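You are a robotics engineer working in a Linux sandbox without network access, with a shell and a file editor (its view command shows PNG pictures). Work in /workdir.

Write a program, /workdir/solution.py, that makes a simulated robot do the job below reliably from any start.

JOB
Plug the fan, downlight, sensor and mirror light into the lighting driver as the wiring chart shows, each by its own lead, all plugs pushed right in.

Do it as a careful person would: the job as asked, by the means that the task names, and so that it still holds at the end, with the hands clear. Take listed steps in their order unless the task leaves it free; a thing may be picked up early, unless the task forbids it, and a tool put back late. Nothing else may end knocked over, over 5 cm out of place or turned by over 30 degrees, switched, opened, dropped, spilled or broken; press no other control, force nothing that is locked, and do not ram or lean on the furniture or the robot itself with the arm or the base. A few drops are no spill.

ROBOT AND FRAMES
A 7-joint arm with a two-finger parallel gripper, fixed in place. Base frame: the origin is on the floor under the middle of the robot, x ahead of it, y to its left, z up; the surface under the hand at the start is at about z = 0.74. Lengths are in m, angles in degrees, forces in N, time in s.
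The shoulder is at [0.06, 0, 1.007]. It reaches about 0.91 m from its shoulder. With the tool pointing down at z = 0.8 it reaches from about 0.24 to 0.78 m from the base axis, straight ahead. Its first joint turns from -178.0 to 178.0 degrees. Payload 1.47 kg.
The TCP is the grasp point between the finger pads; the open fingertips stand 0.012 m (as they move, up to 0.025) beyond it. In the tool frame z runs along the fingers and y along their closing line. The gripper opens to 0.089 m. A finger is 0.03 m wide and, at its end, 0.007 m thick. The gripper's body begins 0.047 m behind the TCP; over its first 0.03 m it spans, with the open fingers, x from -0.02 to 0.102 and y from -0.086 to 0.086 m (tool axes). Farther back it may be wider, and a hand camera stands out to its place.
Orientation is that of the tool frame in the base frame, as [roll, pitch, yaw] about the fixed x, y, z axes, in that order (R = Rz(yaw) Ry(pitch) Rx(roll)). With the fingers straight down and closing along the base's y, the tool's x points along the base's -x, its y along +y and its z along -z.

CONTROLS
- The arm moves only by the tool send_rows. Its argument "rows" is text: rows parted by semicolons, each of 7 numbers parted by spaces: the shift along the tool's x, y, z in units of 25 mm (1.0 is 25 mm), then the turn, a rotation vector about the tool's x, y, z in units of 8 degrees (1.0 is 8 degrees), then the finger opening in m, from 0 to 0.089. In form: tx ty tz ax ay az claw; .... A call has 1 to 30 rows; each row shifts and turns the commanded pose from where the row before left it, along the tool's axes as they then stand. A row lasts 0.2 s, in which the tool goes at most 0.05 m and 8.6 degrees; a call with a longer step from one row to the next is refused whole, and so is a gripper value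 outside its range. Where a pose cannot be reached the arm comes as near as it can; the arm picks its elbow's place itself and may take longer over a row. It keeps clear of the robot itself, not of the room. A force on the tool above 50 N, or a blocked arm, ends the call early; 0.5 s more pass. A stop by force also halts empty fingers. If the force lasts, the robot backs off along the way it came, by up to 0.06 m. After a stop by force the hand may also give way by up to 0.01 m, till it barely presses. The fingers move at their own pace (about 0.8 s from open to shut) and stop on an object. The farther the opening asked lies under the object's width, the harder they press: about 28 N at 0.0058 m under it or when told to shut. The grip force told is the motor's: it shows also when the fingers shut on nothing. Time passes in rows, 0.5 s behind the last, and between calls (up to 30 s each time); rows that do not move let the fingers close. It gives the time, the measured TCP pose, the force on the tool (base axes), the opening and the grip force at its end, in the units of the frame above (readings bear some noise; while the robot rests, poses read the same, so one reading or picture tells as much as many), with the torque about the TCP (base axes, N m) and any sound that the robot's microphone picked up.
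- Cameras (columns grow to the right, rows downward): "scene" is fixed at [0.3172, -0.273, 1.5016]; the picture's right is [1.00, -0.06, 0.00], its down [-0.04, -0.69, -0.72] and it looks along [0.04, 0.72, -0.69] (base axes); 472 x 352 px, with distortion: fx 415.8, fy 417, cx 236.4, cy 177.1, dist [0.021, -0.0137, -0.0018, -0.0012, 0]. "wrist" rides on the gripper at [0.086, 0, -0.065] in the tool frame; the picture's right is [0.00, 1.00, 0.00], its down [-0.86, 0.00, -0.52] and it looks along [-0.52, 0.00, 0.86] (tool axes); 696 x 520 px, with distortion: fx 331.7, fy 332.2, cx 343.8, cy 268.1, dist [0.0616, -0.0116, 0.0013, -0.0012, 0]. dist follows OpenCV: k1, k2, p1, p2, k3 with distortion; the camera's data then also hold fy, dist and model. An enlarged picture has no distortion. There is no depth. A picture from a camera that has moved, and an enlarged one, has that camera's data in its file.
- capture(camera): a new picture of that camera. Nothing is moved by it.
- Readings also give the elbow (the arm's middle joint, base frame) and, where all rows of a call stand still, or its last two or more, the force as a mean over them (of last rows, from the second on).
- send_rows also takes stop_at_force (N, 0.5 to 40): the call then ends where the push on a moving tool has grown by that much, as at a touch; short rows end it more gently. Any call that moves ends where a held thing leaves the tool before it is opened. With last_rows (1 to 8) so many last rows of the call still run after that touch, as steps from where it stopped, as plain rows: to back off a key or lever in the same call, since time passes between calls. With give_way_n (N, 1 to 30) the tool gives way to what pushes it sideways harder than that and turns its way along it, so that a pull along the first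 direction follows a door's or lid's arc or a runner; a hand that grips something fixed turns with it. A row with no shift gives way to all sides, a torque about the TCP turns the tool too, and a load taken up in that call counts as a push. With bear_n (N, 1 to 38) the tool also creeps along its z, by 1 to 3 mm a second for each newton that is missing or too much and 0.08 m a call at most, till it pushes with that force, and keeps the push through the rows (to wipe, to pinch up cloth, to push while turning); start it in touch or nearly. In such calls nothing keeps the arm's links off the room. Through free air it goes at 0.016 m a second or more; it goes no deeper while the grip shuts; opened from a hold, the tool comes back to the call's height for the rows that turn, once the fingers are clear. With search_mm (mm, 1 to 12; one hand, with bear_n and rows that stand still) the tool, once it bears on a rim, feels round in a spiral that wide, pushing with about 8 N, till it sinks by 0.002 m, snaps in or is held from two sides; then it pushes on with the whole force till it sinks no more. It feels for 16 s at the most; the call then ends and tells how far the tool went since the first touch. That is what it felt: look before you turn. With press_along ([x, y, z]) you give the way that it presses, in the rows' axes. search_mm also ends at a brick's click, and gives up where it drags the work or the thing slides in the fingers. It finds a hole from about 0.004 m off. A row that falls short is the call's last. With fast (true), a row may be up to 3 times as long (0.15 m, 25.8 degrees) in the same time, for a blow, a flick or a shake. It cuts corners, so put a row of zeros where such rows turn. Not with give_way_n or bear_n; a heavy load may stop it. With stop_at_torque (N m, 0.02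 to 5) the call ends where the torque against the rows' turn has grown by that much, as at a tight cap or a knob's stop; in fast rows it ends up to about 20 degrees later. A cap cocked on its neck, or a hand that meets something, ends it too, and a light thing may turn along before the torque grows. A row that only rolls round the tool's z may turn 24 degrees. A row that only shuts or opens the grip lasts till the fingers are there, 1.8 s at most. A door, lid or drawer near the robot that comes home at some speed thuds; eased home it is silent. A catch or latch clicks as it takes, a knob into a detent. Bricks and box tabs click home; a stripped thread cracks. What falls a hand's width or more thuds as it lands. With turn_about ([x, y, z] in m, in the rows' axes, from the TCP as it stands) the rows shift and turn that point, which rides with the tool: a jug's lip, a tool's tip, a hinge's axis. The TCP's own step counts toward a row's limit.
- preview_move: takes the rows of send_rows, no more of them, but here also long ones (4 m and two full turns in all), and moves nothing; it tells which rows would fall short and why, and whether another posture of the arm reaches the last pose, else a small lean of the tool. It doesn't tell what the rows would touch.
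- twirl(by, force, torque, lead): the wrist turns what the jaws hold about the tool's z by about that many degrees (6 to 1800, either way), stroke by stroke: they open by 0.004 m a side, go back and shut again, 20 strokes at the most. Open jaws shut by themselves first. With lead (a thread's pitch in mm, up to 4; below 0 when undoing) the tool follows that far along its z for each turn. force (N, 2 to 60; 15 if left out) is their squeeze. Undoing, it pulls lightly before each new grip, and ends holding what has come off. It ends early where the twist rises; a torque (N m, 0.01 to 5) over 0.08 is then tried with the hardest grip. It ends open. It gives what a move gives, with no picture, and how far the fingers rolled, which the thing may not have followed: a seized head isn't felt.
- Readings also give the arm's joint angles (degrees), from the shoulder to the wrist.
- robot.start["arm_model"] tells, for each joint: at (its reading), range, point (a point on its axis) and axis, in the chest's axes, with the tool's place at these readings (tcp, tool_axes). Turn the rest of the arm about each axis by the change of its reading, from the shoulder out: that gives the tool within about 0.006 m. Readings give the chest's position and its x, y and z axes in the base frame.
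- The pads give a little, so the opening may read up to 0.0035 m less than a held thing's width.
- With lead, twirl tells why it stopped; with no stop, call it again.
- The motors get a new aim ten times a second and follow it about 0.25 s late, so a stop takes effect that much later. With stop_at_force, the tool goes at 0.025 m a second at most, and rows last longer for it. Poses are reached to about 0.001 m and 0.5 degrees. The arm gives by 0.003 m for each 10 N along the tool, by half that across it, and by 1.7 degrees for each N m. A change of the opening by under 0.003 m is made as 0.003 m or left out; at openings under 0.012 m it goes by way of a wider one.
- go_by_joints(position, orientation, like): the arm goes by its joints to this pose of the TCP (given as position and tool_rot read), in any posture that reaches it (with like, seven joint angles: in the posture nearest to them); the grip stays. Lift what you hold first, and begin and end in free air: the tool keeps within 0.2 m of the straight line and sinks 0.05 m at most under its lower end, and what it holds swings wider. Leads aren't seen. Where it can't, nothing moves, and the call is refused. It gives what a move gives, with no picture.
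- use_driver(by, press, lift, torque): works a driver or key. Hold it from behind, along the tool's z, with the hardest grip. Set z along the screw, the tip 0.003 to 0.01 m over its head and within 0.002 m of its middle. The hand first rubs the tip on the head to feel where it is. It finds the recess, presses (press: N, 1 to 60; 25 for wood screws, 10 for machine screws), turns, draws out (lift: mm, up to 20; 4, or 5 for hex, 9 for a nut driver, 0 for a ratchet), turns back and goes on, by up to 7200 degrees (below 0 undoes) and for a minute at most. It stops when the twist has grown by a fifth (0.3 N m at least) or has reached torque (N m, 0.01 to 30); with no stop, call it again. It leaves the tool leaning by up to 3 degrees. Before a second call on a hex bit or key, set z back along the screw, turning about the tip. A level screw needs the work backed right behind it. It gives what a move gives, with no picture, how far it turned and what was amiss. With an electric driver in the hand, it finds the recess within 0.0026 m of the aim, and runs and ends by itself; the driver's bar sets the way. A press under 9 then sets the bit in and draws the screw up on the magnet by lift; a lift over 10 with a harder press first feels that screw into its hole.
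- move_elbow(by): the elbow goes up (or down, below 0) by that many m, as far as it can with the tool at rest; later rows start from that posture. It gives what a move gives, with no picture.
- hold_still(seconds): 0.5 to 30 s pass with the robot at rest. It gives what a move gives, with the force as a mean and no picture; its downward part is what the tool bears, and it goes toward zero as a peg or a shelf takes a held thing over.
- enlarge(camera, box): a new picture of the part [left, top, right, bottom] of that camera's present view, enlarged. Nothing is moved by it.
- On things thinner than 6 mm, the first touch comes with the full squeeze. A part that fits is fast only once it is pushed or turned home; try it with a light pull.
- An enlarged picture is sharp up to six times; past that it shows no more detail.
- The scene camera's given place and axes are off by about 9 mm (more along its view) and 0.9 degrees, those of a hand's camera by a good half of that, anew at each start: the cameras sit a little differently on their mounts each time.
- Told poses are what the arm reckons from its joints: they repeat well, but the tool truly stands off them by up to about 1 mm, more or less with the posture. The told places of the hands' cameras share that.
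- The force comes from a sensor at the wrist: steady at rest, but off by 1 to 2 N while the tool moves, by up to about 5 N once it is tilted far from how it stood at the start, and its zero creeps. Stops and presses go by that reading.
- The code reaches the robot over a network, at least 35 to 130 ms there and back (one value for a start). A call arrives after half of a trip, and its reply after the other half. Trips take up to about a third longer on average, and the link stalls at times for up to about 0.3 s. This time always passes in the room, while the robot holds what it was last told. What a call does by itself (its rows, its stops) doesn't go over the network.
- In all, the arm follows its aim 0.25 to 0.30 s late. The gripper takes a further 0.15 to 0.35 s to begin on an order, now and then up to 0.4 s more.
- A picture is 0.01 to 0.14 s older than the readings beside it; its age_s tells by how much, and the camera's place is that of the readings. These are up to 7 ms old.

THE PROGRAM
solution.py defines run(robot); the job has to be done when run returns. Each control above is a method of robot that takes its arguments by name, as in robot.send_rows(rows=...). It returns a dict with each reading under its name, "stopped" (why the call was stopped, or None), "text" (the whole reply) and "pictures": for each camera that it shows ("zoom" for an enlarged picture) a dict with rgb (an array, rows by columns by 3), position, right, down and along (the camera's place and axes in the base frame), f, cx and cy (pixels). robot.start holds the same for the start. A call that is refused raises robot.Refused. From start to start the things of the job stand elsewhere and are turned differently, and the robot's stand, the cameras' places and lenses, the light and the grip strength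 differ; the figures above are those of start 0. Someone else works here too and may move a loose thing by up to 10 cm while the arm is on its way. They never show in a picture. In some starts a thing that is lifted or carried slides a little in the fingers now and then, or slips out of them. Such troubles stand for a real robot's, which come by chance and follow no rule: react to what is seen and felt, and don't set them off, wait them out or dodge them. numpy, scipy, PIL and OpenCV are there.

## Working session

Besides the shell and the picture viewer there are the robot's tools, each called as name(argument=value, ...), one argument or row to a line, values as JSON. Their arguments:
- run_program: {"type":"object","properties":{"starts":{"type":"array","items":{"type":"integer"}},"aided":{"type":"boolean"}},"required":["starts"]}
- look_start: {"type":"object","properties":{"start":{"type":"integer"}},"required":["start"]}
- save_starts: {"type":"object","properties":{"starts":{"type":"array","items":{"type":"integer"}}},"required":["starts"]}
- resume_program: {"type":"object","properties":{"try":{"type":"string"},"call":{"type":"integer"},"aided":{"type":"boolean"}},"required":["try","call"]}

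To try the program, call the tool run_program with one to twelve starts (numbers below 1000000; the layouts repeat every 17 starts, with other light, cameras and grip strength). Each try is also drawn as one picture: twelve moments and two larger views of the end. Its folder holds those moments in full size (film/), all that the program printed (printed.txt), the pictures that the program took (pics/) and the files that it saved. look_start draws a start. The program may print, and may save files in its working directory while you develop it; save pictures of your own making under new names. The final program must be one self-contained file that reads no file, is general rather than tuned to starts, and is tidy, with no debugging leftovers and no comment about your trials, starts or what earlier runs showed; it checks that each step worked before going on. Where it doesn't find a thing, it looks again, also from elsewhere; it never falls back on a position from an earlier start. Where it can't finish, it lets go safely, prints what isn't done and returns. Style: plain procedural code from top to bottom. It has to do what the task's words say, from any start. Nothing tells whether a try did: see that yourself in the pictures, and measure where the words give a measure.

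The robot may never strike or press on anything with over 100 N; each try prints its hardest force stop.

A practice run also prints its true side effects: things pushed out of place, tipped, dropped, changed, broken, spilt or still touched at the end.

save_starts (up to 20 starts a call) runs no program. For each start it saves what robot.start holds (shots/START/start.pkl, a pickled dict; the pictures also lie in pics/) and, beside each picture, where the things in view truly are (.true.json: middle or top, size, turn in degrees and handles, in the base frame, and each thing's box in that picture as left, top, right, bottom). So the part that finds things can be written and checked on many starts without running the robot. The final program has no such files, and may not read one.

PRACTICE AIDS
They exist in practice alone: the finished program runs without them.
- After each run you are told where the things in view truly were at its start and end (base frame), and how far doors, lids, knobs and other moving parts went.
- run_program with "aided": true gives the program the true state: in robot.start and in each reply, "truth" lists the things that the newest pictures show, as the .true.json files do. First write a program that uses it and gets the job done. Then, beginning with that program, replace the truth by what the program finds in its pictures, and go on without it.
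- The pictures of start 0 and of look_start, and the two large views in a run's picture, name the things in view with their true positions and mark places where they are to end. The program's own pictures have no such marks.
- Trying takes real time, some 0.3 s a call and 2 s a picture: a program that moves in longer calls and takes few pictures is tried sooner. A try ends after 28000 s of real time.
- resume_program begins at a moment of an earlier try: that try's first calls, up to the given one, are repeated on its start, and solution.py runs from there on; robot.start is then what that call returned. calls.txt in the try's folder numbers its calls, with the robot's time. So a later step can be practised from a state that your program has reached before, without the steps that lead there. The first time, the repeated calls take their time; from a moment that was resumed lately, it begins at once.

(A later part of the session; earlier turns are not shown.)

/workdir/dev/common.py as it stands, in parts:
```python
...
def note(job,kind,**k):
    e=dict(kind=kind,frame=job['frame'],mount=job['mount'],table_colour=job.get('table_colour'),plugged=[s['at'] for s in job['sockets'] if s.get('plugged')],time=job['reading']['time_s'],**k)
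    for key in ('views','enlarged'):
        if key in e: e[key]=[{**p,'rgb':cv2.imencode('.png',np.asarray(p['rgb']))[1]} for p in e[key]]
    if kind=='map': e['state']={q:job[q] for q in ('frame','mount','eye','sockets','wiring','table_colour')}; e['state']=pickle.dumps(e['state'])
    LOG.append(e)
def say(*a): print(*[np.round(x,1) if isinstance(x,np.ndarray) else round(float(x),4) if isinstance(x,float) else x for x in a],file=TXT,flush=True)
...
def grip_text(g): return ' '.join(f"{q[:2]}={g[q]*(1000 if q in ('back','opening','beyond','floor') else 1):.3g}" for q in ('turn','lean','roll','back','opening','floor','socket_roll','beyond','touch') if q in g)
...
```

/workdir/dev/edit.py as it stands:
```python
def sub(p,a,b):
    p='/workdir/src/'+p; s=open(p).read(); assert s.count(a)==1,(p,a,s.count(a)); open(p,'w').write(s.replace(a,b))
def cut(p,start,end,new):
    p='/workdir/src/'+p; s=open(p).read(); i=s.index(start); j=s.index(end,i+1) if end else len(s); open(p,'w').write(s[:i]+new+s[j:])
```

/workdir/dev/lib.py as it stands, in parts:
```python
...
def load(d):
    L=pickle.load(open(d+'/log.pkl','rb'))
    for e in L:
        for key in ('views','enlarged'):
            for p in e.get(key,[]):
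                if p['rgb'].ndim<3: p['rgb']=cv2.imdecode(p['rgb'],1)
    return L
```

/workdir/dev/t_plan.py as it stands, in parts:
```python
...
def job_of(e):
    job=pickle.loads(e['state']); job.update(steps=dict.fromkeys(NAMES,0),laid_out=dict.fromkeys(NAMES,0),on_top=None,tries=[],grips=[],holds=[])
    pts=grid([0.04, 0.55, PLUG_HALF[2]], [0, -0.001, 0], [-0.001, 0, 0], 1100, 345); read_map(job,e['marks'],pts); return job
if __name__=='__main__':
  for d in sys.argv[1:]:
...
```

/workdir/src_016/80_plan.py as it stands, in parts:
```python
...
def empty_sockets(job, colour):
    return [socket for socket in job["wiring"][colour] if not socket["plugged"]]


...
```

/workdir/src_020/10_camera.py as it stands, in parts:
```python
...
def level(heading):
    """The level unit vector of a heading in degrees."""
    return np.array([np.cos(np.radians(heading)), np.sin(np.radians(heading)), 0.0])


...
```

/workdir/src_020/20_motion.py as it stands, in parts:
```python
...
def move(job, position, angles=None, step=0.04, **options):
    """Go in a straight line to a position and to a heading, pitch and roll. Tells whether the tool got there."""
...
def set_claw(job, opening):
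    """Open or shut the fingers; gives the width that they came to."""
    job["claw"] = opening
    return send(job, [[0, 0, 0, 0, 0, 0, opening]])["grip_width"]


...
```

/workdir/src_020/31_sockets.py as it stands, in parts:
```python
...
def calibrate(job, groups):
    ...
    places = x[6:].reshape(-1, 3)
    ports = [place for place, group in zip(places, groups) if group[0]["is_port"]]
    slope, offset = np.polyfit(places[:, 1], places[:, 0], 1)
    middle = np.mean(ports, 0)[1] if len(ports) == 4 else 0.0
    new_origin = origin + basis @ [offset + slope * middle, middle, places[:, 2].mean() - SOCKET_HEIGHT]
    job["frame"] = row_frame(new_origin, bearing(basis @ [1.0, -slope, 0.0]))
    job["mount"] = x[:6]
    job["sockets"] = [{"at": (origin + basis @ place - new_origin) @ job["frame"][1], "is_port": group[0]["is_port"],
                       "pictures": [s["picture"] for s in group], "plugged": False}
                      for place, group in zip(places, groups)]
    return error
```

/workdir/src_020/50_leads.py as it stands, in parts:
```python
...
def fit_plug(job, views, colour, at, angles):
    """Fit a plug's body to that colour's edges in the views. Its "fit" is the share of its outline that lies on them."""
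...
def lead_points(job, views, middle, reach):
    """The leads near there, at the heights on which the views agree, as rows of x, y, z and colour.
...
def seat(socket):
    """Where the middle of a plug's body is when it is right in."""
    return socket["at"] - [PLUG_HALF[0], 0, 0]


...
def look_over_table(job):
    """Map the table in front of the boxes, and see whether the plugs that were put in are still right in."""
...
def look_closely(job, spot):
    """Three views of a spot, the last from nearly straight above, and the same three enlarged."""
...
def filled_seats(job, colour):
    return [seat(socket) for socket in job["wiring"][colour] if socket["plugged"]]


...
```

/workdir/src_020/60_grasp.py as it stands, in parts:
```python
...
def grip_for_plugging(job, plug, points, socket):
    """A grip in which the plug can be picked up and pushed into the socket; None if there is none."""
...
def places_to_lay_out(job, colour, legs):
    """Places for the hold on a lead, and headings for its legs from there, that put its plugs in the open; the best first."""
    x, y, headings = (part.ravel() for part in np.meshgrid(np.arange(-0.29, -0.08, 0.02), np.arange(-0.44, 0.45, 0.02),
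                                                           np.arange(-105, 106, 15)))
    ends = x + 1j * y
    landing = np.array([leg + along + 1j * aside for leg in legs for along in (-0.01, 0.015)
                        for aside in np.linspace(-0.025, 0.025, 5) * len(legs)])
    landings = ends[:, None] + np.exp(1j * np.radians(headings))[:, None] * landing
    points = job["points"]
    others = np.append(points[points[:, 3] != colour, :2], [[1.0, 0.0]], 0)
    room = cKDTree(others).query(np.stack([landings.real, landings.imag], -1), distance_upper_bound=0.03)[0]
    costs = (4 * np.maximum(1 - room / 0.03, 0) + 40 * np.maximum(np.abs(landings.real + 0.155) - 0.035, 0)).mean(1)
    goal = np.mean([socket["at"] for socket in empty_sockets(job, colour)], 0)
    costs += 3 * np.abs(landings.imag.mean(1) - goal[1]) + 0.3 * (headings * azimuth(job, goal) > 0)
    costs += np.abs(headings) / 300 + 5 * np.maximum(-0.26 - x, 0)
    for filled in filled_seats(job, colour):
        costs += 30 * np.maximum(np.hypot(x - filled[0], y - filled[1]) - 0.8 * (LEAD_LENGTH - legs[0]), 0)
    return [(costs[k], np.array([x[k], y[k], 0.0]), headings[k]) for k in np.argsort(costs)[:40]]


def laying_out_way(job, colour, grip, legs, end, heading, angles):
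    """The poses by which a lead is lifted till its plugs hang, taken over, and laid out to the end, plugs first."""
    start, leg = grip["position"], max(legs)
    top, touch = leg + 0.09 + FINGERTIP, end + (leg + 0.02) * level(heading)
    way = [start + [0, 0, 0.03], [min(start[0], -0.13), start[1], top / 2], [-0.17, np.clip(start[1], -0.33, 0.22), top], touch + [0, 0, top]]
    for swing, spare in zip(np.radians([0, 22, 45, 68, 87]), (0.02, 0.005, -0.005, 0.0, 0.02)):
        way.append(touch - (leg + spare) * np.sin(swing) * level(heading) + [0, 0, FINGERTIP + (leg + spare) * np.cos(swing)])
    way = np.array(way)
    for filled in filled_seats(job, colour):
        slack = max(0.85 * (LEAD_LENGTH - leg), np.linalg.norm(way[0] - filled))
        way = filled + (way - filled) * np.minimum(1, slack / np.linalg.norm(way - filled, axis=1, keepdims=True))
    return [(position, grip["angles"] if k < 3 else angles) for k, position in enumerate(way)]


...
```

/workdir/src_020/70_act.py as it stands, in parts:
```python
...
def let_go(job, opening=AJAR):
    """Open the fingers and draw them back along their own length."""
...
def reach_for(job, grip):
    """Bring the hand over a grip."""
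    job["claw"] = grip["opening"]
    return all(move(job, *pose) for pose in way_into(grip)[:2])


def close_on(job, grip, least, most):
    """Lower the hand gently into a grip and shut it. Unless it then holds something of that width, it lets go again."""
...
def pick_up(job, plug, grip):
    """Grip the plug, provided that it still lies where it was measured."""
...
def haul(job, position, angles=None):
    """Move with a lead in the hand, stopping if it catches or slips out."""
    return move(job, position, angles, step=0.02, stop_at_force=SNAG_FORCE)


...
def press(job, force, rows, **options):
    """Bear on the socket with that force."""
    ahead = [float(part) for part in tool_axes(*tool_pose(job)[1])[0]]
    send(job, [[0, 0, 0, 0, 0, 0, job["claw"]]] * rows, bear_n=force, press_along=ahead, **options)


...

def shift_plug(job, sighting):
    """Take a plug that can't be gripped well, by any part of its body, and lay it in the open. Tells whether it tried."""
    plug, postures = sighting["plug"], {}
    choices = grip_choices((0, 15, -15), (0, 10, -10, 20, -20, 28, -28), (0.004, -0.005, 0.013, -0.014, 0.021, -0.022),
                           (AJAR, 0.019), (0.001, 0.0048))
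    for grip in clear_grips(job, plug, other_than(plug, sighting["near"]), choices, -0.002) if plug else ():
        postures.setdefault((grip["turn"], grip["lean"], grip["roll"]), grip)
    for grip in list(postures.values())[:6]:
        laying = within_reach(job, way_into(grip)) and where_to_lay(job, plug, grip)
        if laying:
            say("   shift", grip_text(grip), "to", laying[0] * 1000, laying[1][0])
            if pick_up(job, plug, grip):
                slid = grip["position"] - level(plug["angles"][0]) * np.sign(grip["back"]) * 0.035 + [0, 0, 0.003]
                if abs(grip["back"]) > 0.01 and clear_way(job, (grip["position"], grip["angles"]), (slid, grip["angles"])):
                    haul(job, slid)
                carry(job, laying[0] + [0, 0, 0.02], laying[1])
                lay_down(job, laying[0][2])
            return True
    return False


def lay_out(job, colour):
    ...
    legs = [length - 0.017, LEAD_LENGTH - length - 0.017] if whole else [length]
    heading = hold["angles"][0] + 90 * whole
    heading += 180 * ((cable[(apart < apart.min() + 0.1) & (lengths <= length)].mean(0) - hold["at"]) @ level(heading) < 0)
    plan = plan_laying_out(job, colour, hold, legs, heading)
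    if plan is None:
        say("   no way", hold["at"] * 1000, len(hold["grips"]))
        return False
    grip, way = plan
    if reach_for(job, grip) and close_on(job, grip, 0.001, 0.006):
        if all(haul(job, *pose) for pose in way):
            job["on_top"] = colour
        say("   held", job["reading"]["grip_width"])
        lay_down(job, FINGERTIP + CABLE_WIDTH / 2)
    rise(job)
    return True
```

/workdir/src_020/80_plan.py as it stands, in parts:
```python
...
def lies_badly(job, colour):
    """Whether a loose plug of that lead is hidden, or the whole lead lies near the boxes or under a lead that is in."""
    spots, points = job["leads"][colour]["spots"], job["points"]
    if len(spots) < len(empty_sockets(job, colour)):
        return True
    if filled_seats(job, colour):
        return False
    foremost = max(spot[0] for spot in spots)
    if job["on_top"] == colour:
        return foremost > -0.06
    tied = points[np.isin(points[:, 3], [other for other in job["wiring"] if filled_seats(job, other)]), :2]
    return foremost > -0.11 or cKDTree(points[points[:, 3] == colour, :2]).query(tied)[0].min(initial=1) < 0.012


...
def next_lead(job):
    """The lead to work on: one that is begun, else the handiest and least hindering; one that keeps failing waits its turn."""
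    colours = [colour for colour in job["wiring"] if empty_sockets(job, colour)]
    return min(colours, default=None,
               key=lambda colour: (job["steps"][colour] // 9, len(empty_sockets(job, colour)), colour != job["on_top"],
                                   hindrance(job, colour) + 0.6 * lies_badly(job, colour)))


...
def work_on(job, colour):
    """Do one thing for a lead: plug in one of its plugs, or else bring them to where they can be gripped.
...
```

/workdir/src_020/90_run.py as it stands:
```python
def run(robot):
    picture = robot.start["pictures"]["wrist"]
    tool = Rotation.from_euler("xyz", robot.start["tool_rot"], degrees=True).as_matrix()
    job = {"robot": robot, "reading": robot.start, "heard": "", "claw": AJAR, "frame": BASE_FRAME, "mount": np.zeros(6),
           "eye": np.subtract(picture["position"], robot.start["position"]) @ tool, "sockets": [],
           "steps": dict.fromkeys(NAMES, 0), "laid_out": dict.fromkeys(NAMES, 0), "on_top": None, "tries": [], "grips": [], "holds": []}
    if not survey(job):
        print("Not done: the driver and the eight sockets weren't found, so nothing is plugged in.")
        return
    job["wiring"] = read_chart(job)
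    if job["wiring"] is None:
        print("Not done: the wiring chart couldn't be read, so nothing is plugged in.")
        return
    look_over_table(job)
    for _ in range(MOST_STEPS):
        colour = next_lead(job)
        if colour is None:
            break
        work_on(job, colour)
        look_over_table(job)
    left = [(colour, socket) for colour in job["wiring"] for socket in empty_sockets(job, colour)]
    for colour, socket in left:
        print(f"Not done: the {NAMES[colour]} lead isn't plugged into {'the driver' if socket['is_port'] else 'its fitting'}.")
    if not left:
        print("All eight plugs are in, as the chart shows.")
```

View /workdir/view/a.png

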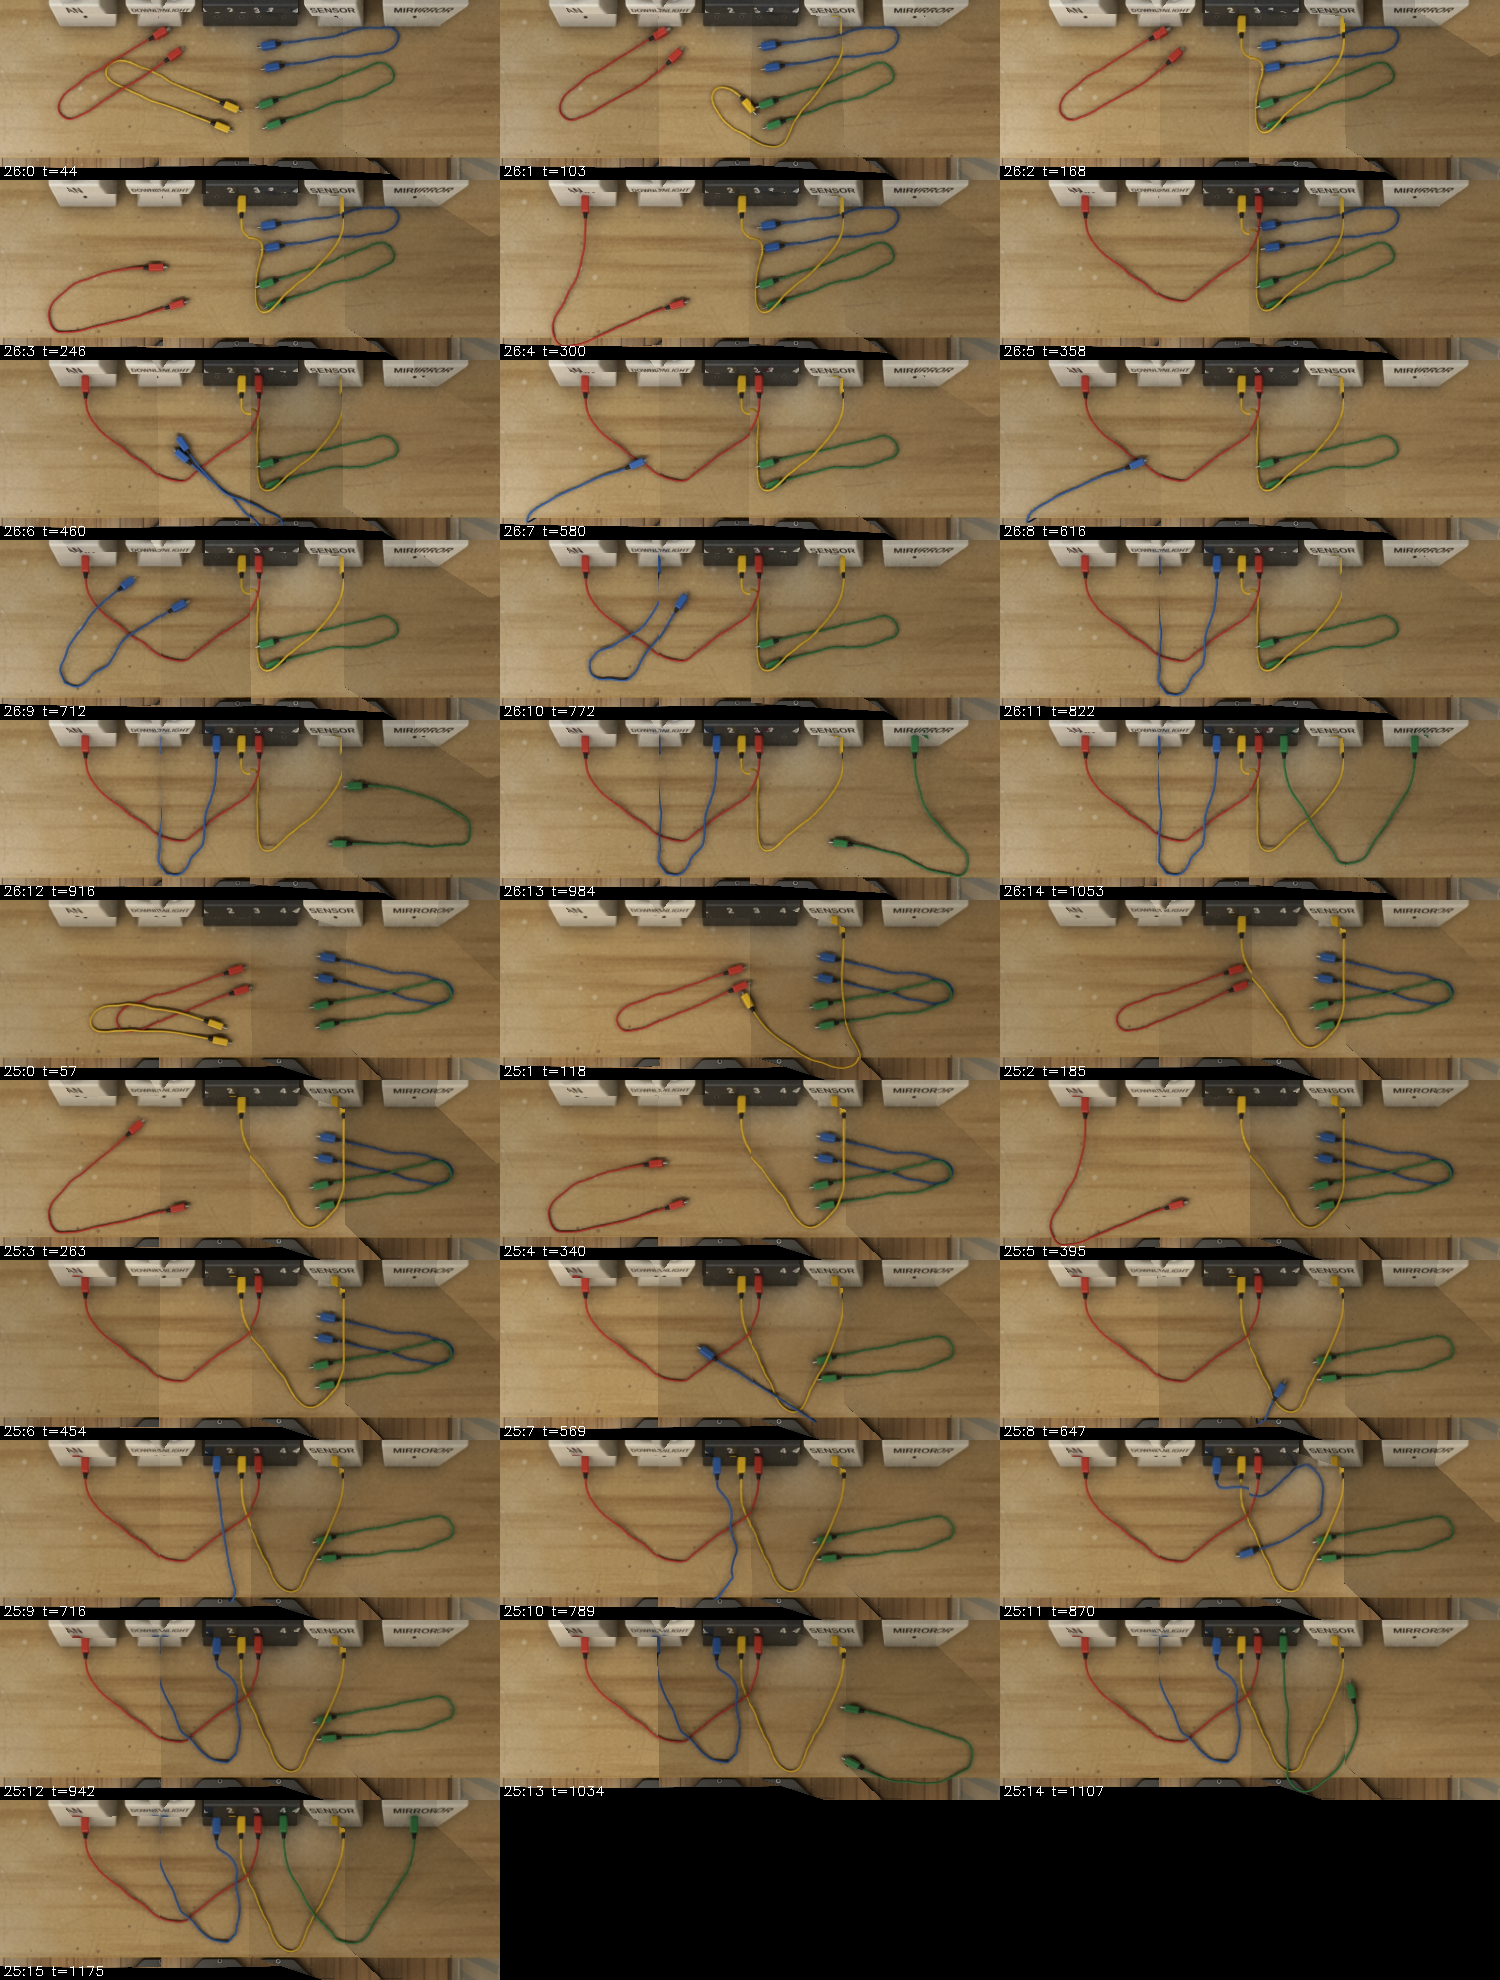

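```bash
cd /workdir && cat > /tmp/e.py <<'EOF'
exec(open('dev/edit.py').read())
sub('60_grasp.py','''    start, leg = grip["position"], max(legs)
    top, touch = leg + 0.09 + FINGERTIP, end + (leg + 0.02) * level(heading)
    way = [start + [0, 0, 0.03], [min(start[0], -0.13), start[1], top / 2], [-0.17, np.clip(start[1], -0.33, 0.22), top], touch + [0, 0, top]]
    for swing, spare in zip(np.radians([0, 22, 45, 68, 87]), (0.02, 0.005, -0.005, 0.0, 0.02)):
        way.append(touch - (leg + spare) * np.sin(swing) * level(heading) + [0, 0, FINGERTIP + (leg + spare) * np.cos(swing)])
    way = np.array(way)
    for filled in filled_seats(job, colour):
        slack = max(0.85 * (LEAD_LENGTH - leg), np.linalg.norm(way[0] - filled))
''','''    start, short, long, ahead = grip["position"], min(legs), max(legs), level(heading)
    top, first, last = long + 0.09 + FINGERTIP, end + (long + 0.02) * ahead, end + (short + 0.02) * ahead
    way = [start + [0, 0, 0.03], [min(start[0], -0.13), start[1], top / 2], [-0.16, np.clip(start[1], -0.33, 0.22), top],
           first + [0, 0, top], first + [0, 0, top - 0.06]]
    for swing, spare in zip(np.radians([0, 22, 45, 68, 87]), (0.02, 0.005, -0.005, 0.0, 0.02)):
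        way.append(last - (short + spare) * np.sin(swing) * ahead + [0, 0, FINGERTIP + (short + spare) * np.cos(swing)])
    way = np.array(way)
    for filled in filled_seats(job, colour):
        slack = max(0.85 * (LEAD_LENGTH - long), np.linalg.norm(way[0] - filled))
''')
sub('60_grasp.py','np.arange(-0.29, -0.08, 0.02), np.arange(-0.44, 0.45, 0.02)','np.arange(-0.25, -0.08, 0.02), np.arange(-0.44, 0.41, 0.02)')
sub('60_grasp.py',' + 5 * np.maximum(-0.26 - x, 0)\n','\n')
sub('80_plan.py','''    """Whether a loose plug of that lead is hidden, or the whole lead lies near the boxes or under a lead that is in."""
    spots, points = job["leads"][colour]["spots"], job["points"]
    if len(spots) < len(empty_sockets(job, colour)):
        return True
''','''    """Whether a loose plug of that lead is hidden, or the whole lead lies near the boxes or under a lead that is in.

    A lead that hangs over the table's edge doesn't count: it is safer to plug in its other end first."""
    spots, points = job["leads"][colour]["spots"], job["points"]
    if len(spots) < len(empty_sockets(job, colour)):
        return not spots or job["leads"][colour]["cable"][:, 0].min() > TABLE_FRONT + 0.01
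''')
sub('70_act.py','''def shift_plug(job, sighting):''','''def press_in(job, colour, socket):
    """Measure a plug that has been put in, and push it home again if a pull on its lead has drawn it back.

    One that can't be made out is pushed as well. Tells whether the plug was left alone."""
    views, enlarged = look_closely(job, seat(socket))
    plug = fit_plug(job, enlarged, colour, seat(socket), np.zeros(3))
    say("   seat", NAMES[colour], (plug["at"] - seat(socket)) * 1000, plug["angles"], round(plug["fit"], 2))
    note(job, "seat", enlarged=[v["told"] for v in enlarged], plug=dict(plug), at=seat(socket), colour=colour)
    if plug["fit"] < 0.6:
        plug["at"], plug["angles"] = seat(socket), np.zeros(3)
    socket["stands_out"] = plug["at"][0] < seat(socket)[0] - 0.001
    if socket["presses"] >= 3 * socket["stands_out"] + (plug["fit"] < 0.6) + dev_press(job, socket):
        return True
    socket["presses"] += 1
    others = {**job, "sockets": [other for other in job["sockets"] if other is not socket]}
    grip = grip_for_plugging(others, plug, lead_points(job, views, plug["at"], 0.06), socket)
    say("   press in", grip and grip_text(grip))
    if grip and pick_up(job, plug, grip):
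        press(job, PUSH_FORCE, 8)
        press(job, 1, 6)
        let_go(job)
    return False


def shift_plug(job, sighting):''')
sub('31_sockets.py','"plugged": False}','"plugged": False, "stands_out": False, "presses": 0}')
cut('90_run.py','    look_over_table(job)\n    for _',None,'''    ends = sorted(((colour, socket) for colour, sockets in job["wiring"].items() for socket in sockets), key=lambda end: end[1]["at"][1])
    for _ in range(MOST_STEPS):
        look_over_table(job)
        colour = next_lead(job)
        if colour is not None:
            work_on(job, colour)
        elif all([press_in(job, *end) for end in ends]):
            break
    left = [(colour, socket) for colour, socket in ends if socket["stands_out"] or not socket["plugged"]]
    for colour, socket in left:
        print(f"Not done: the {NAMES[colour]} lead isn't plugged right into {'the driver' if socket['is_port'] else 'its fitting'}.")
    if not left:
        print("All eight plugs are in, as the chart shows.")
''')
sub('70_act.py','''    if reach_for(job, grip) and close_on(job, grip, 0.001, 0.006):
        if all(haul(job, *pose) for pose in way):''','''    if reach_for(job, grip) and close_on(job, grip, 0.001, 0.006):
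        if dev_haul(job, way):''')
EOF
python3 /tmp/e.py && cat > dev/x_var.py <<'EOF'
RNG = np.random.default_rng()
def dev_press(job, socket): return int(abs(socket["at"][1] * 1e5)) % 3 == 0
def dev_haul(job, way):
    light, fast = RNG.random() < 0.5, RNG.random() < 0.5
    W, ok, t0 = [job["reading"]["grip_width"]], True, job["reading"]["time_s"]
    if light: W.append(set_claw(job, 0.002))
    for k, pose in enumerate(way):
        ok = move(job, *pose, step=0.02) if fast and len(way) > k > 2 and not any(s["plugged"] and False for s in job["sockets"]) else haul(job, *pose)
        W.append(job["reading"]["grip_width"])
        if not ok: break
    say("   creep", "light" if light else "hard", "fast" if fast else "slow", round(job["reading"]["time_s"] - t0), np.array(W) * 1000)
    return ok
EOF
sed -i 's/str(r\[.stopped.\])\[:50\]/str(r["stopped"])[16:70]/' dev/common.py; dev/build.sh dev/common.py dev/x_var.py && grep -n "stopped" dev/common.py | cut -c1-80; python3 - <<'EOF'
exec(open('/workdir/dev/t_plan.py').read().split("if __name__")[0].replace("dev/lib","/workdir/dev/lib"))
L=pickle.load(open('/workdir/runs/020_start25/log.pkl','rb')); M=[e for e in L if e['kind']=='map']
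for k in (6,7,8,9):
    job=job_of(M[k]); print(k,[lies_badly(job,c) for c in NAMES if empty_sockets(job,c)],next_lead(job))
job=job_of(M[6]); print([(round(c,2),p[:2].round(2).tolist(),int(h)) for c,p,h in places_to_lay_out(job,BLUE,[0.167,0.333])[:3]])
for p,a in laying_out_way(job,BLUE,dict(position=np.array([-0.148,-0.326,0.023]),angles=np.zeros(3)),[0.167,0.333],np.array([-0.25,-0.12,0]),60,np.ones(3)): print(p.round(3),a)
EOF
```

```text
15:    if r['stopped'] or np.linalg.norm(p-position)>(0.04 if loose else 0.004) 
17:        say('   MOVE',I(np.array(position)*1000),I(angles),'got',I(p*1000),I(
6 [np.True_, np.True_] 0
7 [np.False_, np.True_] 0
8 [np.False_, np.True_] 0
9 [True, np.True_] 0
[(np.float64(1.48), [-0.11, 0.36], -105), (np.float64(1.51), [-0.11, 0.34], -105), (np.float64(1.52), [-0.09, 0.34], -105)]
[-0.148 -0.326  0.053] [0. 0. 0.]
[-0.148 -0.326  0.224] [0. 0. 0.]
[-0.16  -0.326  0.448] [0. 0. 0.]
[-0.073  0.186  0.448] [1. 1. 1.]
[-0.073  0.186  0.388] [1. 1. 1.]
[-0.156  0.042  0.212] [1. 1. 1.]
[-0.189 -0.014  0.184] [1. 1. 1.]
[-0.214 -0.057  0.14 ] [1. 1. 1.]
[-0.234 -0.092  0.088] [1. 1. 1.]
[-0.25  -0.12   0.035] [1. 1. 1.]
```

run_program(
  starts=[34,19,37,38,42,43,28,30,31,33,27,32],
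  aided=true,
)

```text
start 34: the program ran to its end; ended at 72 s after 56 calls; force stops 0; side effects: none; picture: runs/022_start34/film.png
truly, at the start (base frame, m): blue lead middle [0.559, 0.226, 0.743]; blue plug middle [0.434, 0.294, 0.747], turned 177.0 degrees; blue plug middle [0.454, 0.333, 0.747], turned 139.0 degrees; yellow lead middle [0.211, 0.477, 0.743]; yellow plug middle [0.24, 0.332, 0.747], turned 179.0 degrees; yellow plug middle [0.282, 0.347, 0.747], turned 30.0 degrees; red lead middle [0.235, 0.563, 0.744]; red plug middle [0.328, 0.456, 0.747], turned -19.0 degrees; red plug middle [0.362, 0.483, 0.747], turned 146.0 degrees; green lead middle [0.507, 0.123, 0.743]; green plug middle [0.382, 0.202, 0.747], turned -71.0 degrees; green plug middle [0.411, 0.235, 0.747], turned -122.0 degrees
truly, at the end (base frame, m): blue lead middle [0.559, 0.226, 0.743]; blue plug middle [0.434, 0.294, 0.747], turned 177.0 degrees; blue plug middle [0.454, 0.333, 0.747], turned 139.0 degrees; yellow lead middle [0.211, 0.477, 0.743]; yellow plug middle [0.24, 0.332, 0.747], turned 179.0 degrees; yellow plug middle [0.282, 0.347, 0.747], turned 30.0 degrees; red lead middle [0.235, 0.563, 0.744]; red plug middle [0.328, 0.456, 0.747], turned -19.0 degrees; red plug middle [0.362, 0.483, 0.747], turned 146.0 degrees; green lead middle [0.507, 0.123, 0.743]; green plug middle [0.382, 0.202, 0.747], turned -71.0 degrees; green plug middle [0.411, 0.235, 0.747], turned -122.0 degrees; wiring chart middle [0.697, 0.575, 0.873], turned -47.0 degrees
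Not done: the driver and the eight sockets weren't found, so nothing is plugged in.

start 19: the program ran to its end; ended at 1621 s after 1120 calls; force stops 0; side effects: none; picture: runs/022_start19/film.png
truly, at the start (base frame, m): blue lead middle [0.475, 0.29, 0.743]; blue plug middle [0.349, 0.351, 0.747], turned -31.0 degrees; blue plug middle [0.364, 0.392, 0.747], turned 142.0 degrees; yellow lead middle [-0.082, 0.573, 0.743]; yellow plug middle [0.05, 0.509, 0.747], turned -110.0 degrees; yellow plug middle [0.064, 0.551, 0.747], turned -112.0 degrees; red lead middle [0.147, 0.549, 0.743]; red plug middle [0.248, 0.442, 0.747], turned 57.0 degrees; red plug middle [0.275, 0.476, 0.747], turned 90.0 degrees; green lead middle [0.298, 0.356, 0.743]; green plug middle [0.152, 0.378, 0.747], turned -47.0 degrees; green plug middle [0.165, 0.42, 0.747], turned -96.0 degrees
truly, at the end (base frame, m): blue lead middle [0.09, 0.507, 0.755]; blue plug middle [0.169, 0.622, 0.776], turned 58.0 degrees; blue plug middle [0.248, 0.544, 0.776], turned 55.0 degrees; yellow lead middle [0.263, 0.336, 0.754]; yellow plug middle [0.424, 0.368, 0.776], turned -121.0 degrees; yellow plug middle [0.28, 0.511, 0.776], turned -130.0 degrees; red lead middle [0.009, 0.418, 0.516]; red plug middle [0.02, 0.422, 0.248], turned -65.0 degrees; red plug middle [0.043, 0.439, 0.752], turned -50.0 degrees; green lead middle [0.416, 0.298, 0.756]; green plug middle [0.345, 0.446, 0.776], turned 63.0 degrees
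Not done: the red lead isn't plugged right into the driver.
Not done: the red lead isn't plugged right into its fitting.

start 37: the program ran to its end; ended at 1101 s after 697 calls; force stops 0; side effects: none; picture: runs/022_start37/film.png
truly, at the start (base frame, m): blue lead middle [0.519, 0.256, 0.743]; blue plug middle [0.41, 0.327, 0.747], turned -115.0 degrees; blue plug middle [0.42, 0.37, 0.747], turned 90.0 degrees; yellow lead middle [0.202, 0.402, 0.743]; yellow plug middle [0.29, 0.281, 0.747], turned -165.0 degrees; yellow plug middle [0.318, 0.315, 0.747], turned -118.0 degrees; red lead middle [0.211, 0.473, 0.743]; red plug middle [0.31, 0.376, 0.747], turned -46.0 degrees; red plug middle [0.347, 0.4, 0.747], turned 141.0 degrees; green lead middle [0.446, 0.078, 0.743]; green plug middle [0.354, 0.193, 0.747], turned -90.0 degrees; green plug middle [0.392, 0.215, 0.747], turned -141.0 degrees
truly, at the end (base frame, m): blue lead middle [0.19, 0.415, 0.756]; blue plug middle [0.275, 0.516, 0.776], turned 36.0 degrees; blue plug middle [0.354, 0.438, 0.776], turned 44.0 degrees; yellow lead middle [0.345, 0.328, 0.759]; yellow plug middle [0.53, 0.262, 0.776], turned -117.0 degrees; yellow plug middle [0.386, 0.405, 0.776], turned -58.0 degrees; red lead middle [0.247, 0.439, 0.761]; red plug middle [0.173, 0.618, 0.776], turned -123.0 degrees; red plug middle [0.418, 0.373, 0.776], turned -116.0 degrees; green lead middle [0.451, 0.157, 0.754]; green plug middle [0.451, 0.34, 0.776], turned 35.0 degrees; green plug middle [0.633, 0.159, 0.776], turned 23.0 degrees; wiring chart middle [0.577, 0.66, 0.873], turned -41.0 degrees
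All eight plugs are in, as the chart shows.

start 38: the program ran to its end; ended at 1021 s after 682 calls; force stops 0; side effects: none; picture: runs/022_start38/film.png
truly, at the start (base frame, m): blue lead middle [0.603, 0.293, 0.744]; blue plug middle [0.496, 0.387, 0.747], turned 133.0 degrees; blue plug middle [0.525, 0.419, 0.747], turned 152.0 degrees; yellow lead middle [0.181, 0.583, 0.744]; yellow plug middle [0.22, 0.441, 0.747], turned 75.0 degrees; yellow plug middle [0.258, 0.459, 0.747], turned -65.0 degrees; red lead middle [0.174, 0.55, 0.744]; red plug middle [0.302, 0.48, 0.747], turned 160.0 degrees; red plug middle [0.32, 0.52, 0.747], turned -15.0 degrees; green lead middle [0.564, 0.25, 0.743]; green plug middle [0.437, 0.325, 0.747], turned -71.0 degrees; green plug middle [0.465, 0.359, 0.747], turned -122.0 degrees
truly, at the end (base frame, m): blue lead middle [0.198, 0.539, 0.755]; blue plug middle [0.275, 0.658, 0.776], turned 128.0 degrees; blue plug middle [0.354, 0.579, 0.776], turned 81.0 degrees; yellow lead middle [0.361, 0.428, 0.756]; yellow plug middle [0.53, 0.403, 0.776], turned -109.0 degrees; yellow plug middle [0.386, 0.546, 0.776], turned -6.0 degrees; red lead middle [0.219, 0.557, 0.755]; red plug middle [0.419, 0.514, 0.776], turned -94.0 degrees; red plug middle [0.173, 0.76, 0.776], turned 159.0 degrees; green lead middle [0.45, 0.297, 0.755]; green plug middle [0.451, 0.481, 0.776], turned 41.0 degrees; green plug middle [0.633, 0.3, 0.776], turned 25.0 degrees; wiring chart middle [0.638, 0.669, 0.873], turned -64.0 degrees
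All eight plugs are in, as the chart shows.

start 42: the program did not end by itself; ended at 841 s after 490 calls; force stops 0; side effects: none; picture: runs/022_start42/film.png
truly, at the start (base frame, m): blue lead middle [0.577, 0.145, 0.743]; blue plug middle [0.479, 0.253, 0.747], turned -30.0 degrees; blue plug middle [0.512, 0.279, 0.747], turned 116.0 degrees; yellow lead middle [0.167, 0.446, 0.745]; yellow plug middle [0.243, 0.314, 0.747], turned 95.0 degrees; yellow plug middle [0.259, 0.344, 0.747], turned -64.0 degrees; red lead middle [0.223, 0.437, 0.743]; red plug middle [0.343, 0.356, 0.747], turned 154.0 degrees; red plug middle [0.364, 0.392, 0.747], turned 126.0 degrees; green lead middle [0.546, 0.121, 0.744]; green plug middle [0.416, 0.185, 0.747], turned -49.0 degrees; green plug middle [0.436, 0.222, 0.747], turned -78.0 degrees
truly, at the end (base frame, m): blue lead middle [0.236, 0.428, 0.754]; blue plug middle [0.311, 0.551, 0.775], turned 126.0 degrees; blue plug middle [0.389, 0.473, 0.776], turned 61.0 degrees; yellow lead middle [0.398, 0.273, 0.753]; yellow plug middle [0.565, 0.297, 0.776], turned -169.0 degrees; yellow plug middle [0.422, 0.44, 0.776], turned -129.0 degrees; red lead middle [0.253, 0.451, 0.755]; red plug middle [0.454, 0.408, 0.776], turned -135.0 degrees; red plug middle [0.208, 0.654, 0.776], turned -122.0 degrees; green lead middle [0.486, 0.191, 0.755]; green plug middle [0.487, 0.375, 0.776], turned 24.0 degrees; green plug middle [0.668, 0.194, 0.776], turned 40.0 degrees; wiring chart middle [0.537, 0.688, 0.873], turned -50.0 degrees

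start 43: the program ran to its end; ended at 1041 s after 653 calls; force stops 0; side effects: none; picture: runs/022_start43/film.png
truly, at the start (base frame, m): blue lead middle [0.482, 0.348, 0.743]; blue plug middle [0.35, 0.414, 0.747], turned -12.0 degrees; blue plug middle [0.376, 0.45, 0.747], turned 4.0 degrees; yellow lead middle [0.16, 0.544, 0.743]; yellow plug middle [0.194, 0.402, 0.747], turned -52.0 degrees; yellow plug middle [0.235, 0.417, 0.747], turned 129.0 degrees; red lead middle [0.092, 0.628, 0.744]; red plug middle [0.23, 0.571, 0.747], turned -10.0 degrees; red plug middle [0.238, 0.621, 0.747], turned -6.0 degrees; green lead middle [0.413, 0.289, 0.743]; green plug middle [0.271, 0.332, 0.747], turned -56.0 degrees; green plug middle [0.29, 0.371, 0.747], turned -106.0 degrees
truly, at the end (base frame, m): blue lead middle [0.182, 0.479, 0.754]; blue plug middle [0.24, 0.622, 0.776], turned 77.0 degrees; blue plug middle [0.319, 0.543, 0.776], turned 51.0 degrees; yellow lead middle [0.335, 0.371, 0.759]; yellow plug middle [0.494, 0.368, 0.776], turned -143.0 degrees; yellow plug middle [0.351, 0.511, 0.776], turned -122.0 degrees; red lead middle [0.183, 0.522, 0.754]; red plug middle [0.384, 0.478, 0.775], turned -118.0 degrees; red plug middle [0.138, 0.724, 0.775], turned -122.0 degrees; green lead middle [0.415, 0.262, 0.756]; green plug middle [0.416, 0.446, 0.775], turned 54.0 degrees; green plug middle [0.597, 0.265, 0.776], turned 68.0 degrees; wiring chart middle [0.593, 0.695, 0.873], turned -36.0 degrees
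All eight plugs are in, as the chart shows.

start 28: the program ran to its end; ended at 1121 s after 688 calls; force stops 0; side effects: none; picture: runs/022_start28/film.png
truly, at the start (base frame, m): blue lead middle [0.509, 0.194, 0.744]; blue plug middle [0.409, 0.315, 0.747], turned 114.0 degrees; blue plug middle [0.46, 0.32, 0.747], turned -3.0 degrees; yellow lead middle [0.063, 0.399, 0.742]; yellow plug middle [0.191, 0.322, 0.747], turned -131.0 degrees; yellow plug middle [0.201, 0.355, 0.747], turned -113.0 degrees; red lead middle [0.201, 0.409, 0.743]; red plug middle [0.341, 0.366, 0.747], turned 30.0 degrees; red plug middle [0.348, 0.409, 0.747], turned 171.0 degrees; green lead middle [0.514, 0.132, 0.743]; green plug middle [0.368, 0.148, 0.747], turned 121.0 degrees; green plug middle [0.378, 0.19, 0.747], turned -34.0 degrees
truly, at the end (base frame, m): blue lead middle [0.214, 0.376, 0.754]; blue plug middle [0.275, 0.516, 0.776], turned 70.0 degrees; blue plug middle [0.354, 0.438, 0.776], turned 55.0 degrees; yellow lead middle [0.365, 0.236, 0.753]; yellow plug middle [0.387, 0.405, 0.776], turned -136.0 degrees; red lead middle [0.218, 0.416, 0.754]; red plug middle [0.419, 0.372, 0.776], turned -142.0 degrees; red plug middle [0.173, 0.618, 0.776], turned -108.0 degrees; green lead middle [0.451, 0.156, 0.755]; green plug middle [0.452, 0.34, 0.776], turned 30.0 degrees
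All eight plugs are in, as the chart shows.

start 30: the program ran to its end; ended at 1342 s after 998 calls; force stops 0; side effects: lv red lead a on the floor; lv red lead b on the floor; picture: runs/022_start30/film.png
truly, at the start (base frame, m): blue lead middle [0.53, 0.305, 0.743]; blue plug middle [0.445, 0.425, 0.747], turned -19.0 degrees; blue plug middle [0.485, 0.445, 0.747], turned -43.0 degrees; yellow lead middle [0.103, 0.494, 0.74]; yellow plug middle [0.243, 0.448, 0.747], turned -83.0 degrees; yellow plug middle [0.25, 0.491, 0.747], turned -106.0 degrees; red lead middle [0.285, 0.589, 0.743]; red plug middle [0.355, 0.465, 0.747], turned 94.0 degrees; red plug middle [0.394, 0.485, 0.747], turned 124.0 degrees; green lead middle [0.463, 0.2, 0.743]; green plug middle [0.361, 0.306, 0.747], turned -85.0 degrees; green plug middle [0.397, 0.332, 0.747], turned -136.0 degrees
truly, at the end (base frame, m): blue lead middle [0.292, 0.44, 0.754]; blue plug middle [0.346, 0.587, 0.776], turned 45.0 degrees; blue plug middle [0.425, 0.508, 0.776], turned 31.0 degrees; yellow lead middle [0.432, 0.308, 0.754]; yellow plug middle [0.601, 0.332, 0.776], turned 14.0 degrees; yellow plug middle [0.457, 0.476, 0.776], turned -125.0 degrees; red lead middle [0.106, 0.459, 0.005]; red plug middle [0.074, 0.294, 0.007], turned -111.0 degrees; red plug middle [-0.051, 0.421, 0.007], turned -169.0 degrees; green lead middle [0.521, 0.228, 0.755]; green plug middle [0.522, 0.411, 0.776], turned 14.0 degrees
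Not done: the red lead isn't plugged right into the driver.
Not done: the red lead isn't plugged right into its fitting.

start 31: the program ran to its end; ended at 1159 s after 708 calls; force stops 0; side effects: none; picture: runs/022_start31/film.png
truly, at the start (base frame, m): blue lead middle [0.519, 0.254, 0.743]; blue plug middle [0.42, 0.363, 0.747], turned -12.0 degrees; blue plug middle [0.457, 0.388, 0.747], turned -35.0 degrees; yellow lead middle [0.157, 0.431, 0.743]; yellow plug middle [0.249, 0.316, 0.747], turned -124.0 degrees; yellow plug middle [0.279, 0.349, 0.747], turned 69.0 degrees; red lead middle [0.227, 0.537, 0.743]; red plug middle [0.338, 0.441, 0.747], turned 54.0 degrees; red plug middle [0.362, 0.478, 0.747], turned 91.0 degrees; green lead middle [0.442, 0.168, 0.743]; green plug middle [0.339, 0.274, 0.747], turned -85.0 degrees; green plug middle [0.375, 0.299, 0.747], turned -135.0 degrees
truly, at the end (base frame, m): blue lead middle [0.207, 0.455, 0.754]; blue plug middle [0.275, 0.587, 0.775], turned 62.0 degrees; blue plug middle [0.354, 0.508, 0.776], turned 51.0 degrees; yellow lead middle [0.364, 0.307, 0.753]; yellow plug middle [0.53, 0.332, 0.776], turned -123.0 degrees; yellow plug middle [0.386, 0.476, 0.776], turned -141.0 degrees; red lead middle [0.216, 0.487, 0.755]; red plug middle [0.419, 0.443, 0.775], turned -127.0 degrees; red plug middle [0.173, 0.689, 0.775], turned -129.0 degrees; green lead middle [0.45, 0.227, 0.755]; green plug middle [0.451, 0.411, 0.775], turned 59.0 degrees; green plug middle [0.633, 0.23, 0.776], turned 16.0 degrees
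All eight plugs are in, as the chart shows.

start 33: the program ran to its end; ended at 953 s after 639 calls; force stops 0; side effects: none; picture: runs/022_start33/film.png
truly, at the start (base frame, m): blue lead middle [0.45, -0.13, 0.745]; blue plug middle [0.473, 0.015, 0.747], turned -67.0 degrees; blue plug middle [0.514, 0.003, 0.747], turned 4.0 degrees; yellow lead middle [0.426, 0.231, 0.745]; yellow plug middle [0.388, 0.092, 0.747], turned 56.0 degrees; yellow plug middle [0.431, 0.086, 0.747], turned 30.0 degrees; red lead middle [0.401, 0.325, 0.743]; red plug middle [0.441, 0.184, 0.747], turned -9.0 degrees; red plug middle [0.481, 0.202, 0.747], turned 113.0 degrees; green lead middle [0.421, -0.132, 0.744]; green plug middle [0.312, -0.032, 0.747], turned -91.0 degrees; green plug middle [0.348, -0.004, 0.747], turned -139.0 degrees
truly, at the end (base frame, m): blue lead middle [0.367, 0.209, 0.753]; blue plug middle [0.51, 0.27, 0.776], turned 17.0 degrees; blue plug middle [0.509, 0.159, 0.775], turned 7.0 degrees; yellow lead middle [0.373, 0.018, 0.752]; yellow plug middle [0.51, -0.09, 0.776], turned -163.0 degrees; yellow plug middle [0.509, 0.113, 0.775], turned 178.0 degrees; red lead middle [0.398, 0.241, 0.754]; red plug middle [0.509, 0.067, 0.775], turned -177.0 degrees; red plug middle [0.51, 0.415, 0.775], turned -175.0 degrees; green lead middle [0.443, -0.131, 0.765]; green plug middle [0.51, 0.021, 0.776], turned -6.0 degrees; wiring chart middle [0.802, 0.155, 0.873], turned -89.0 degrees
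All eight plugs are in, as the chart shows.

start 27: the program ran to its end; ended at 996 s after 663 calls; force stops 0; side effects: none; picture: runs/022_start27/film.png
truly, at the start (base frame, m): blue lead middle [0.526, 0.252, 0.743]; blue plug middle [0.405, 0.314, 0.747], turned -121.0 degrees; blue plug middle [0.417, 0.356, 0.747], turned 139.0 degrees; yellow lead middle [0.02, 0.475, 0.743]; yellow plug middle [0.125, 0.373, 0.747], turned -117.0 degrees; yellow plug middle [0.151, 0.408, 0.747], turned 76.0 degrees; red lead middle [0.184, 0.544, 0.743]; red plug middle [0.25, 0.412, 0.747], turned 32.0 degrees; red plug middle [0.286, 0.437, 0.747], turned 68.0 degrees; green lead middle [0.334, 0.194, 0.743]; green plug middle [0.278, 0.33, 0.747], turned -90.0 degrees; green plug middle [0.321, 0.34, 0.747], turned -157.0 degrees; wiring chart middle [0.535, 0.62, 0.873], turned -39.0 degrees
truly, at the end (base frame, m): blue lead middle [0.156, 0.454, 0.761]; blue plug middle [0.24, 0.551, 0.775], turned 98.0 degrees; blue plug middle [0.319, 0.473, 0.776], turned 44.0 degrees; yellow lead middle [0.325, 0.274, 0.752]; yellow plug middle [0.495, 0.297, 0.776], turned -132.0 degrees; yellow plug middle [0.351, 0.44, 0.776], turned -123.0 degrees; red lead middle [0.182, 0.452, 0.755]; red plug middle [0.384, 0.408, 0.776], turned -158.0 degrees; red plug middle [0.138, 0.654, 0.776], turned -94.0 degrees; green lead middle [0.415, 0.192, 0.754]; green plug middle [0.416, 0.375, 0.776], turned 61.0 degrees; green plug middle [0.597, 0.194, 0.776], turned 39.0 degrees; wiring chart middle [0.535, 0.62, 0.873], turned -39.0 degrees
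All eight plugs are in, as the chart shows.

start 32: the program ran to its end; ended at 1045 s after 670 calls; force stops 0; side effects: none; picture: runs/022_start32/film.png
truly, at the start (base frame, m): blue lead middle [0.612, 0.224, 0.743]; blue plug middle [0.489, 0.305, 0.747], turned 2.0 degrees; blue plug middle [0.519, 0.338, 0.747], turned -21.0 degrees; yellow lead middle [0.124, 0.579, 0.743]; yellow plug middle [0.172, 0.428, 0.747], turned 124.0 degrees; yellow plug middle [0.197, 0.467, 0.747], turned -62.0 degrees; red lead middle [0.211, 0.572, 0.743]; red plug middle [0.289, 0.448, 0.747], turned -102.0 degrees; red plug middle [0.322, 0.476, 0.747], turned 102.0 degrees; green lead middle [0.384, 0.226, 0.743]; green plug middle [0.314, 0.356, 0.747], turned -100.0 degrees; green plug middle [0.356, 0.371, 0.747], turned -151.0 degrees; wiring chart middle [0.618, 0.595, 0.873], turned -51.0 degrees
truly, at the end (base frame, m): blue lead middle [0.222, 0.44, 0.755]; blue plug middle [0.275, 0.587, 0.776], turned 132.0 degrees; blue plug middle [0.354, 0.508, 0.776], turned 67.0 degrees; yellow lead middle [0.361, 0.309, 0.753]; yellow plug middle [0.53, 0.332, 0.776], turned -119.0 degrees; yellow plug middle [0.386, 0.476, 0.776], turned -135.0 degrees; red lead middle [0.217, 0.486, 0.756]; red plug middle [0.419, 0.443, 0.776], turned -114.0 degrees; red plug middle [0.173, 0.689, 0.776], turned -106.0 degrees; green lead middle [0.45, 0.228, 0.755]; green plug middle [0.451, 0.411, 0.776], turned 70.0 degrees; green plug middle [0.633, 0.23, 0.776], turned -18.0 degrees; wiring chart middle [0.618, 0.595, 0.873], turned -51.0 degrees
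All eight plugs are in, as the chart shows.
```

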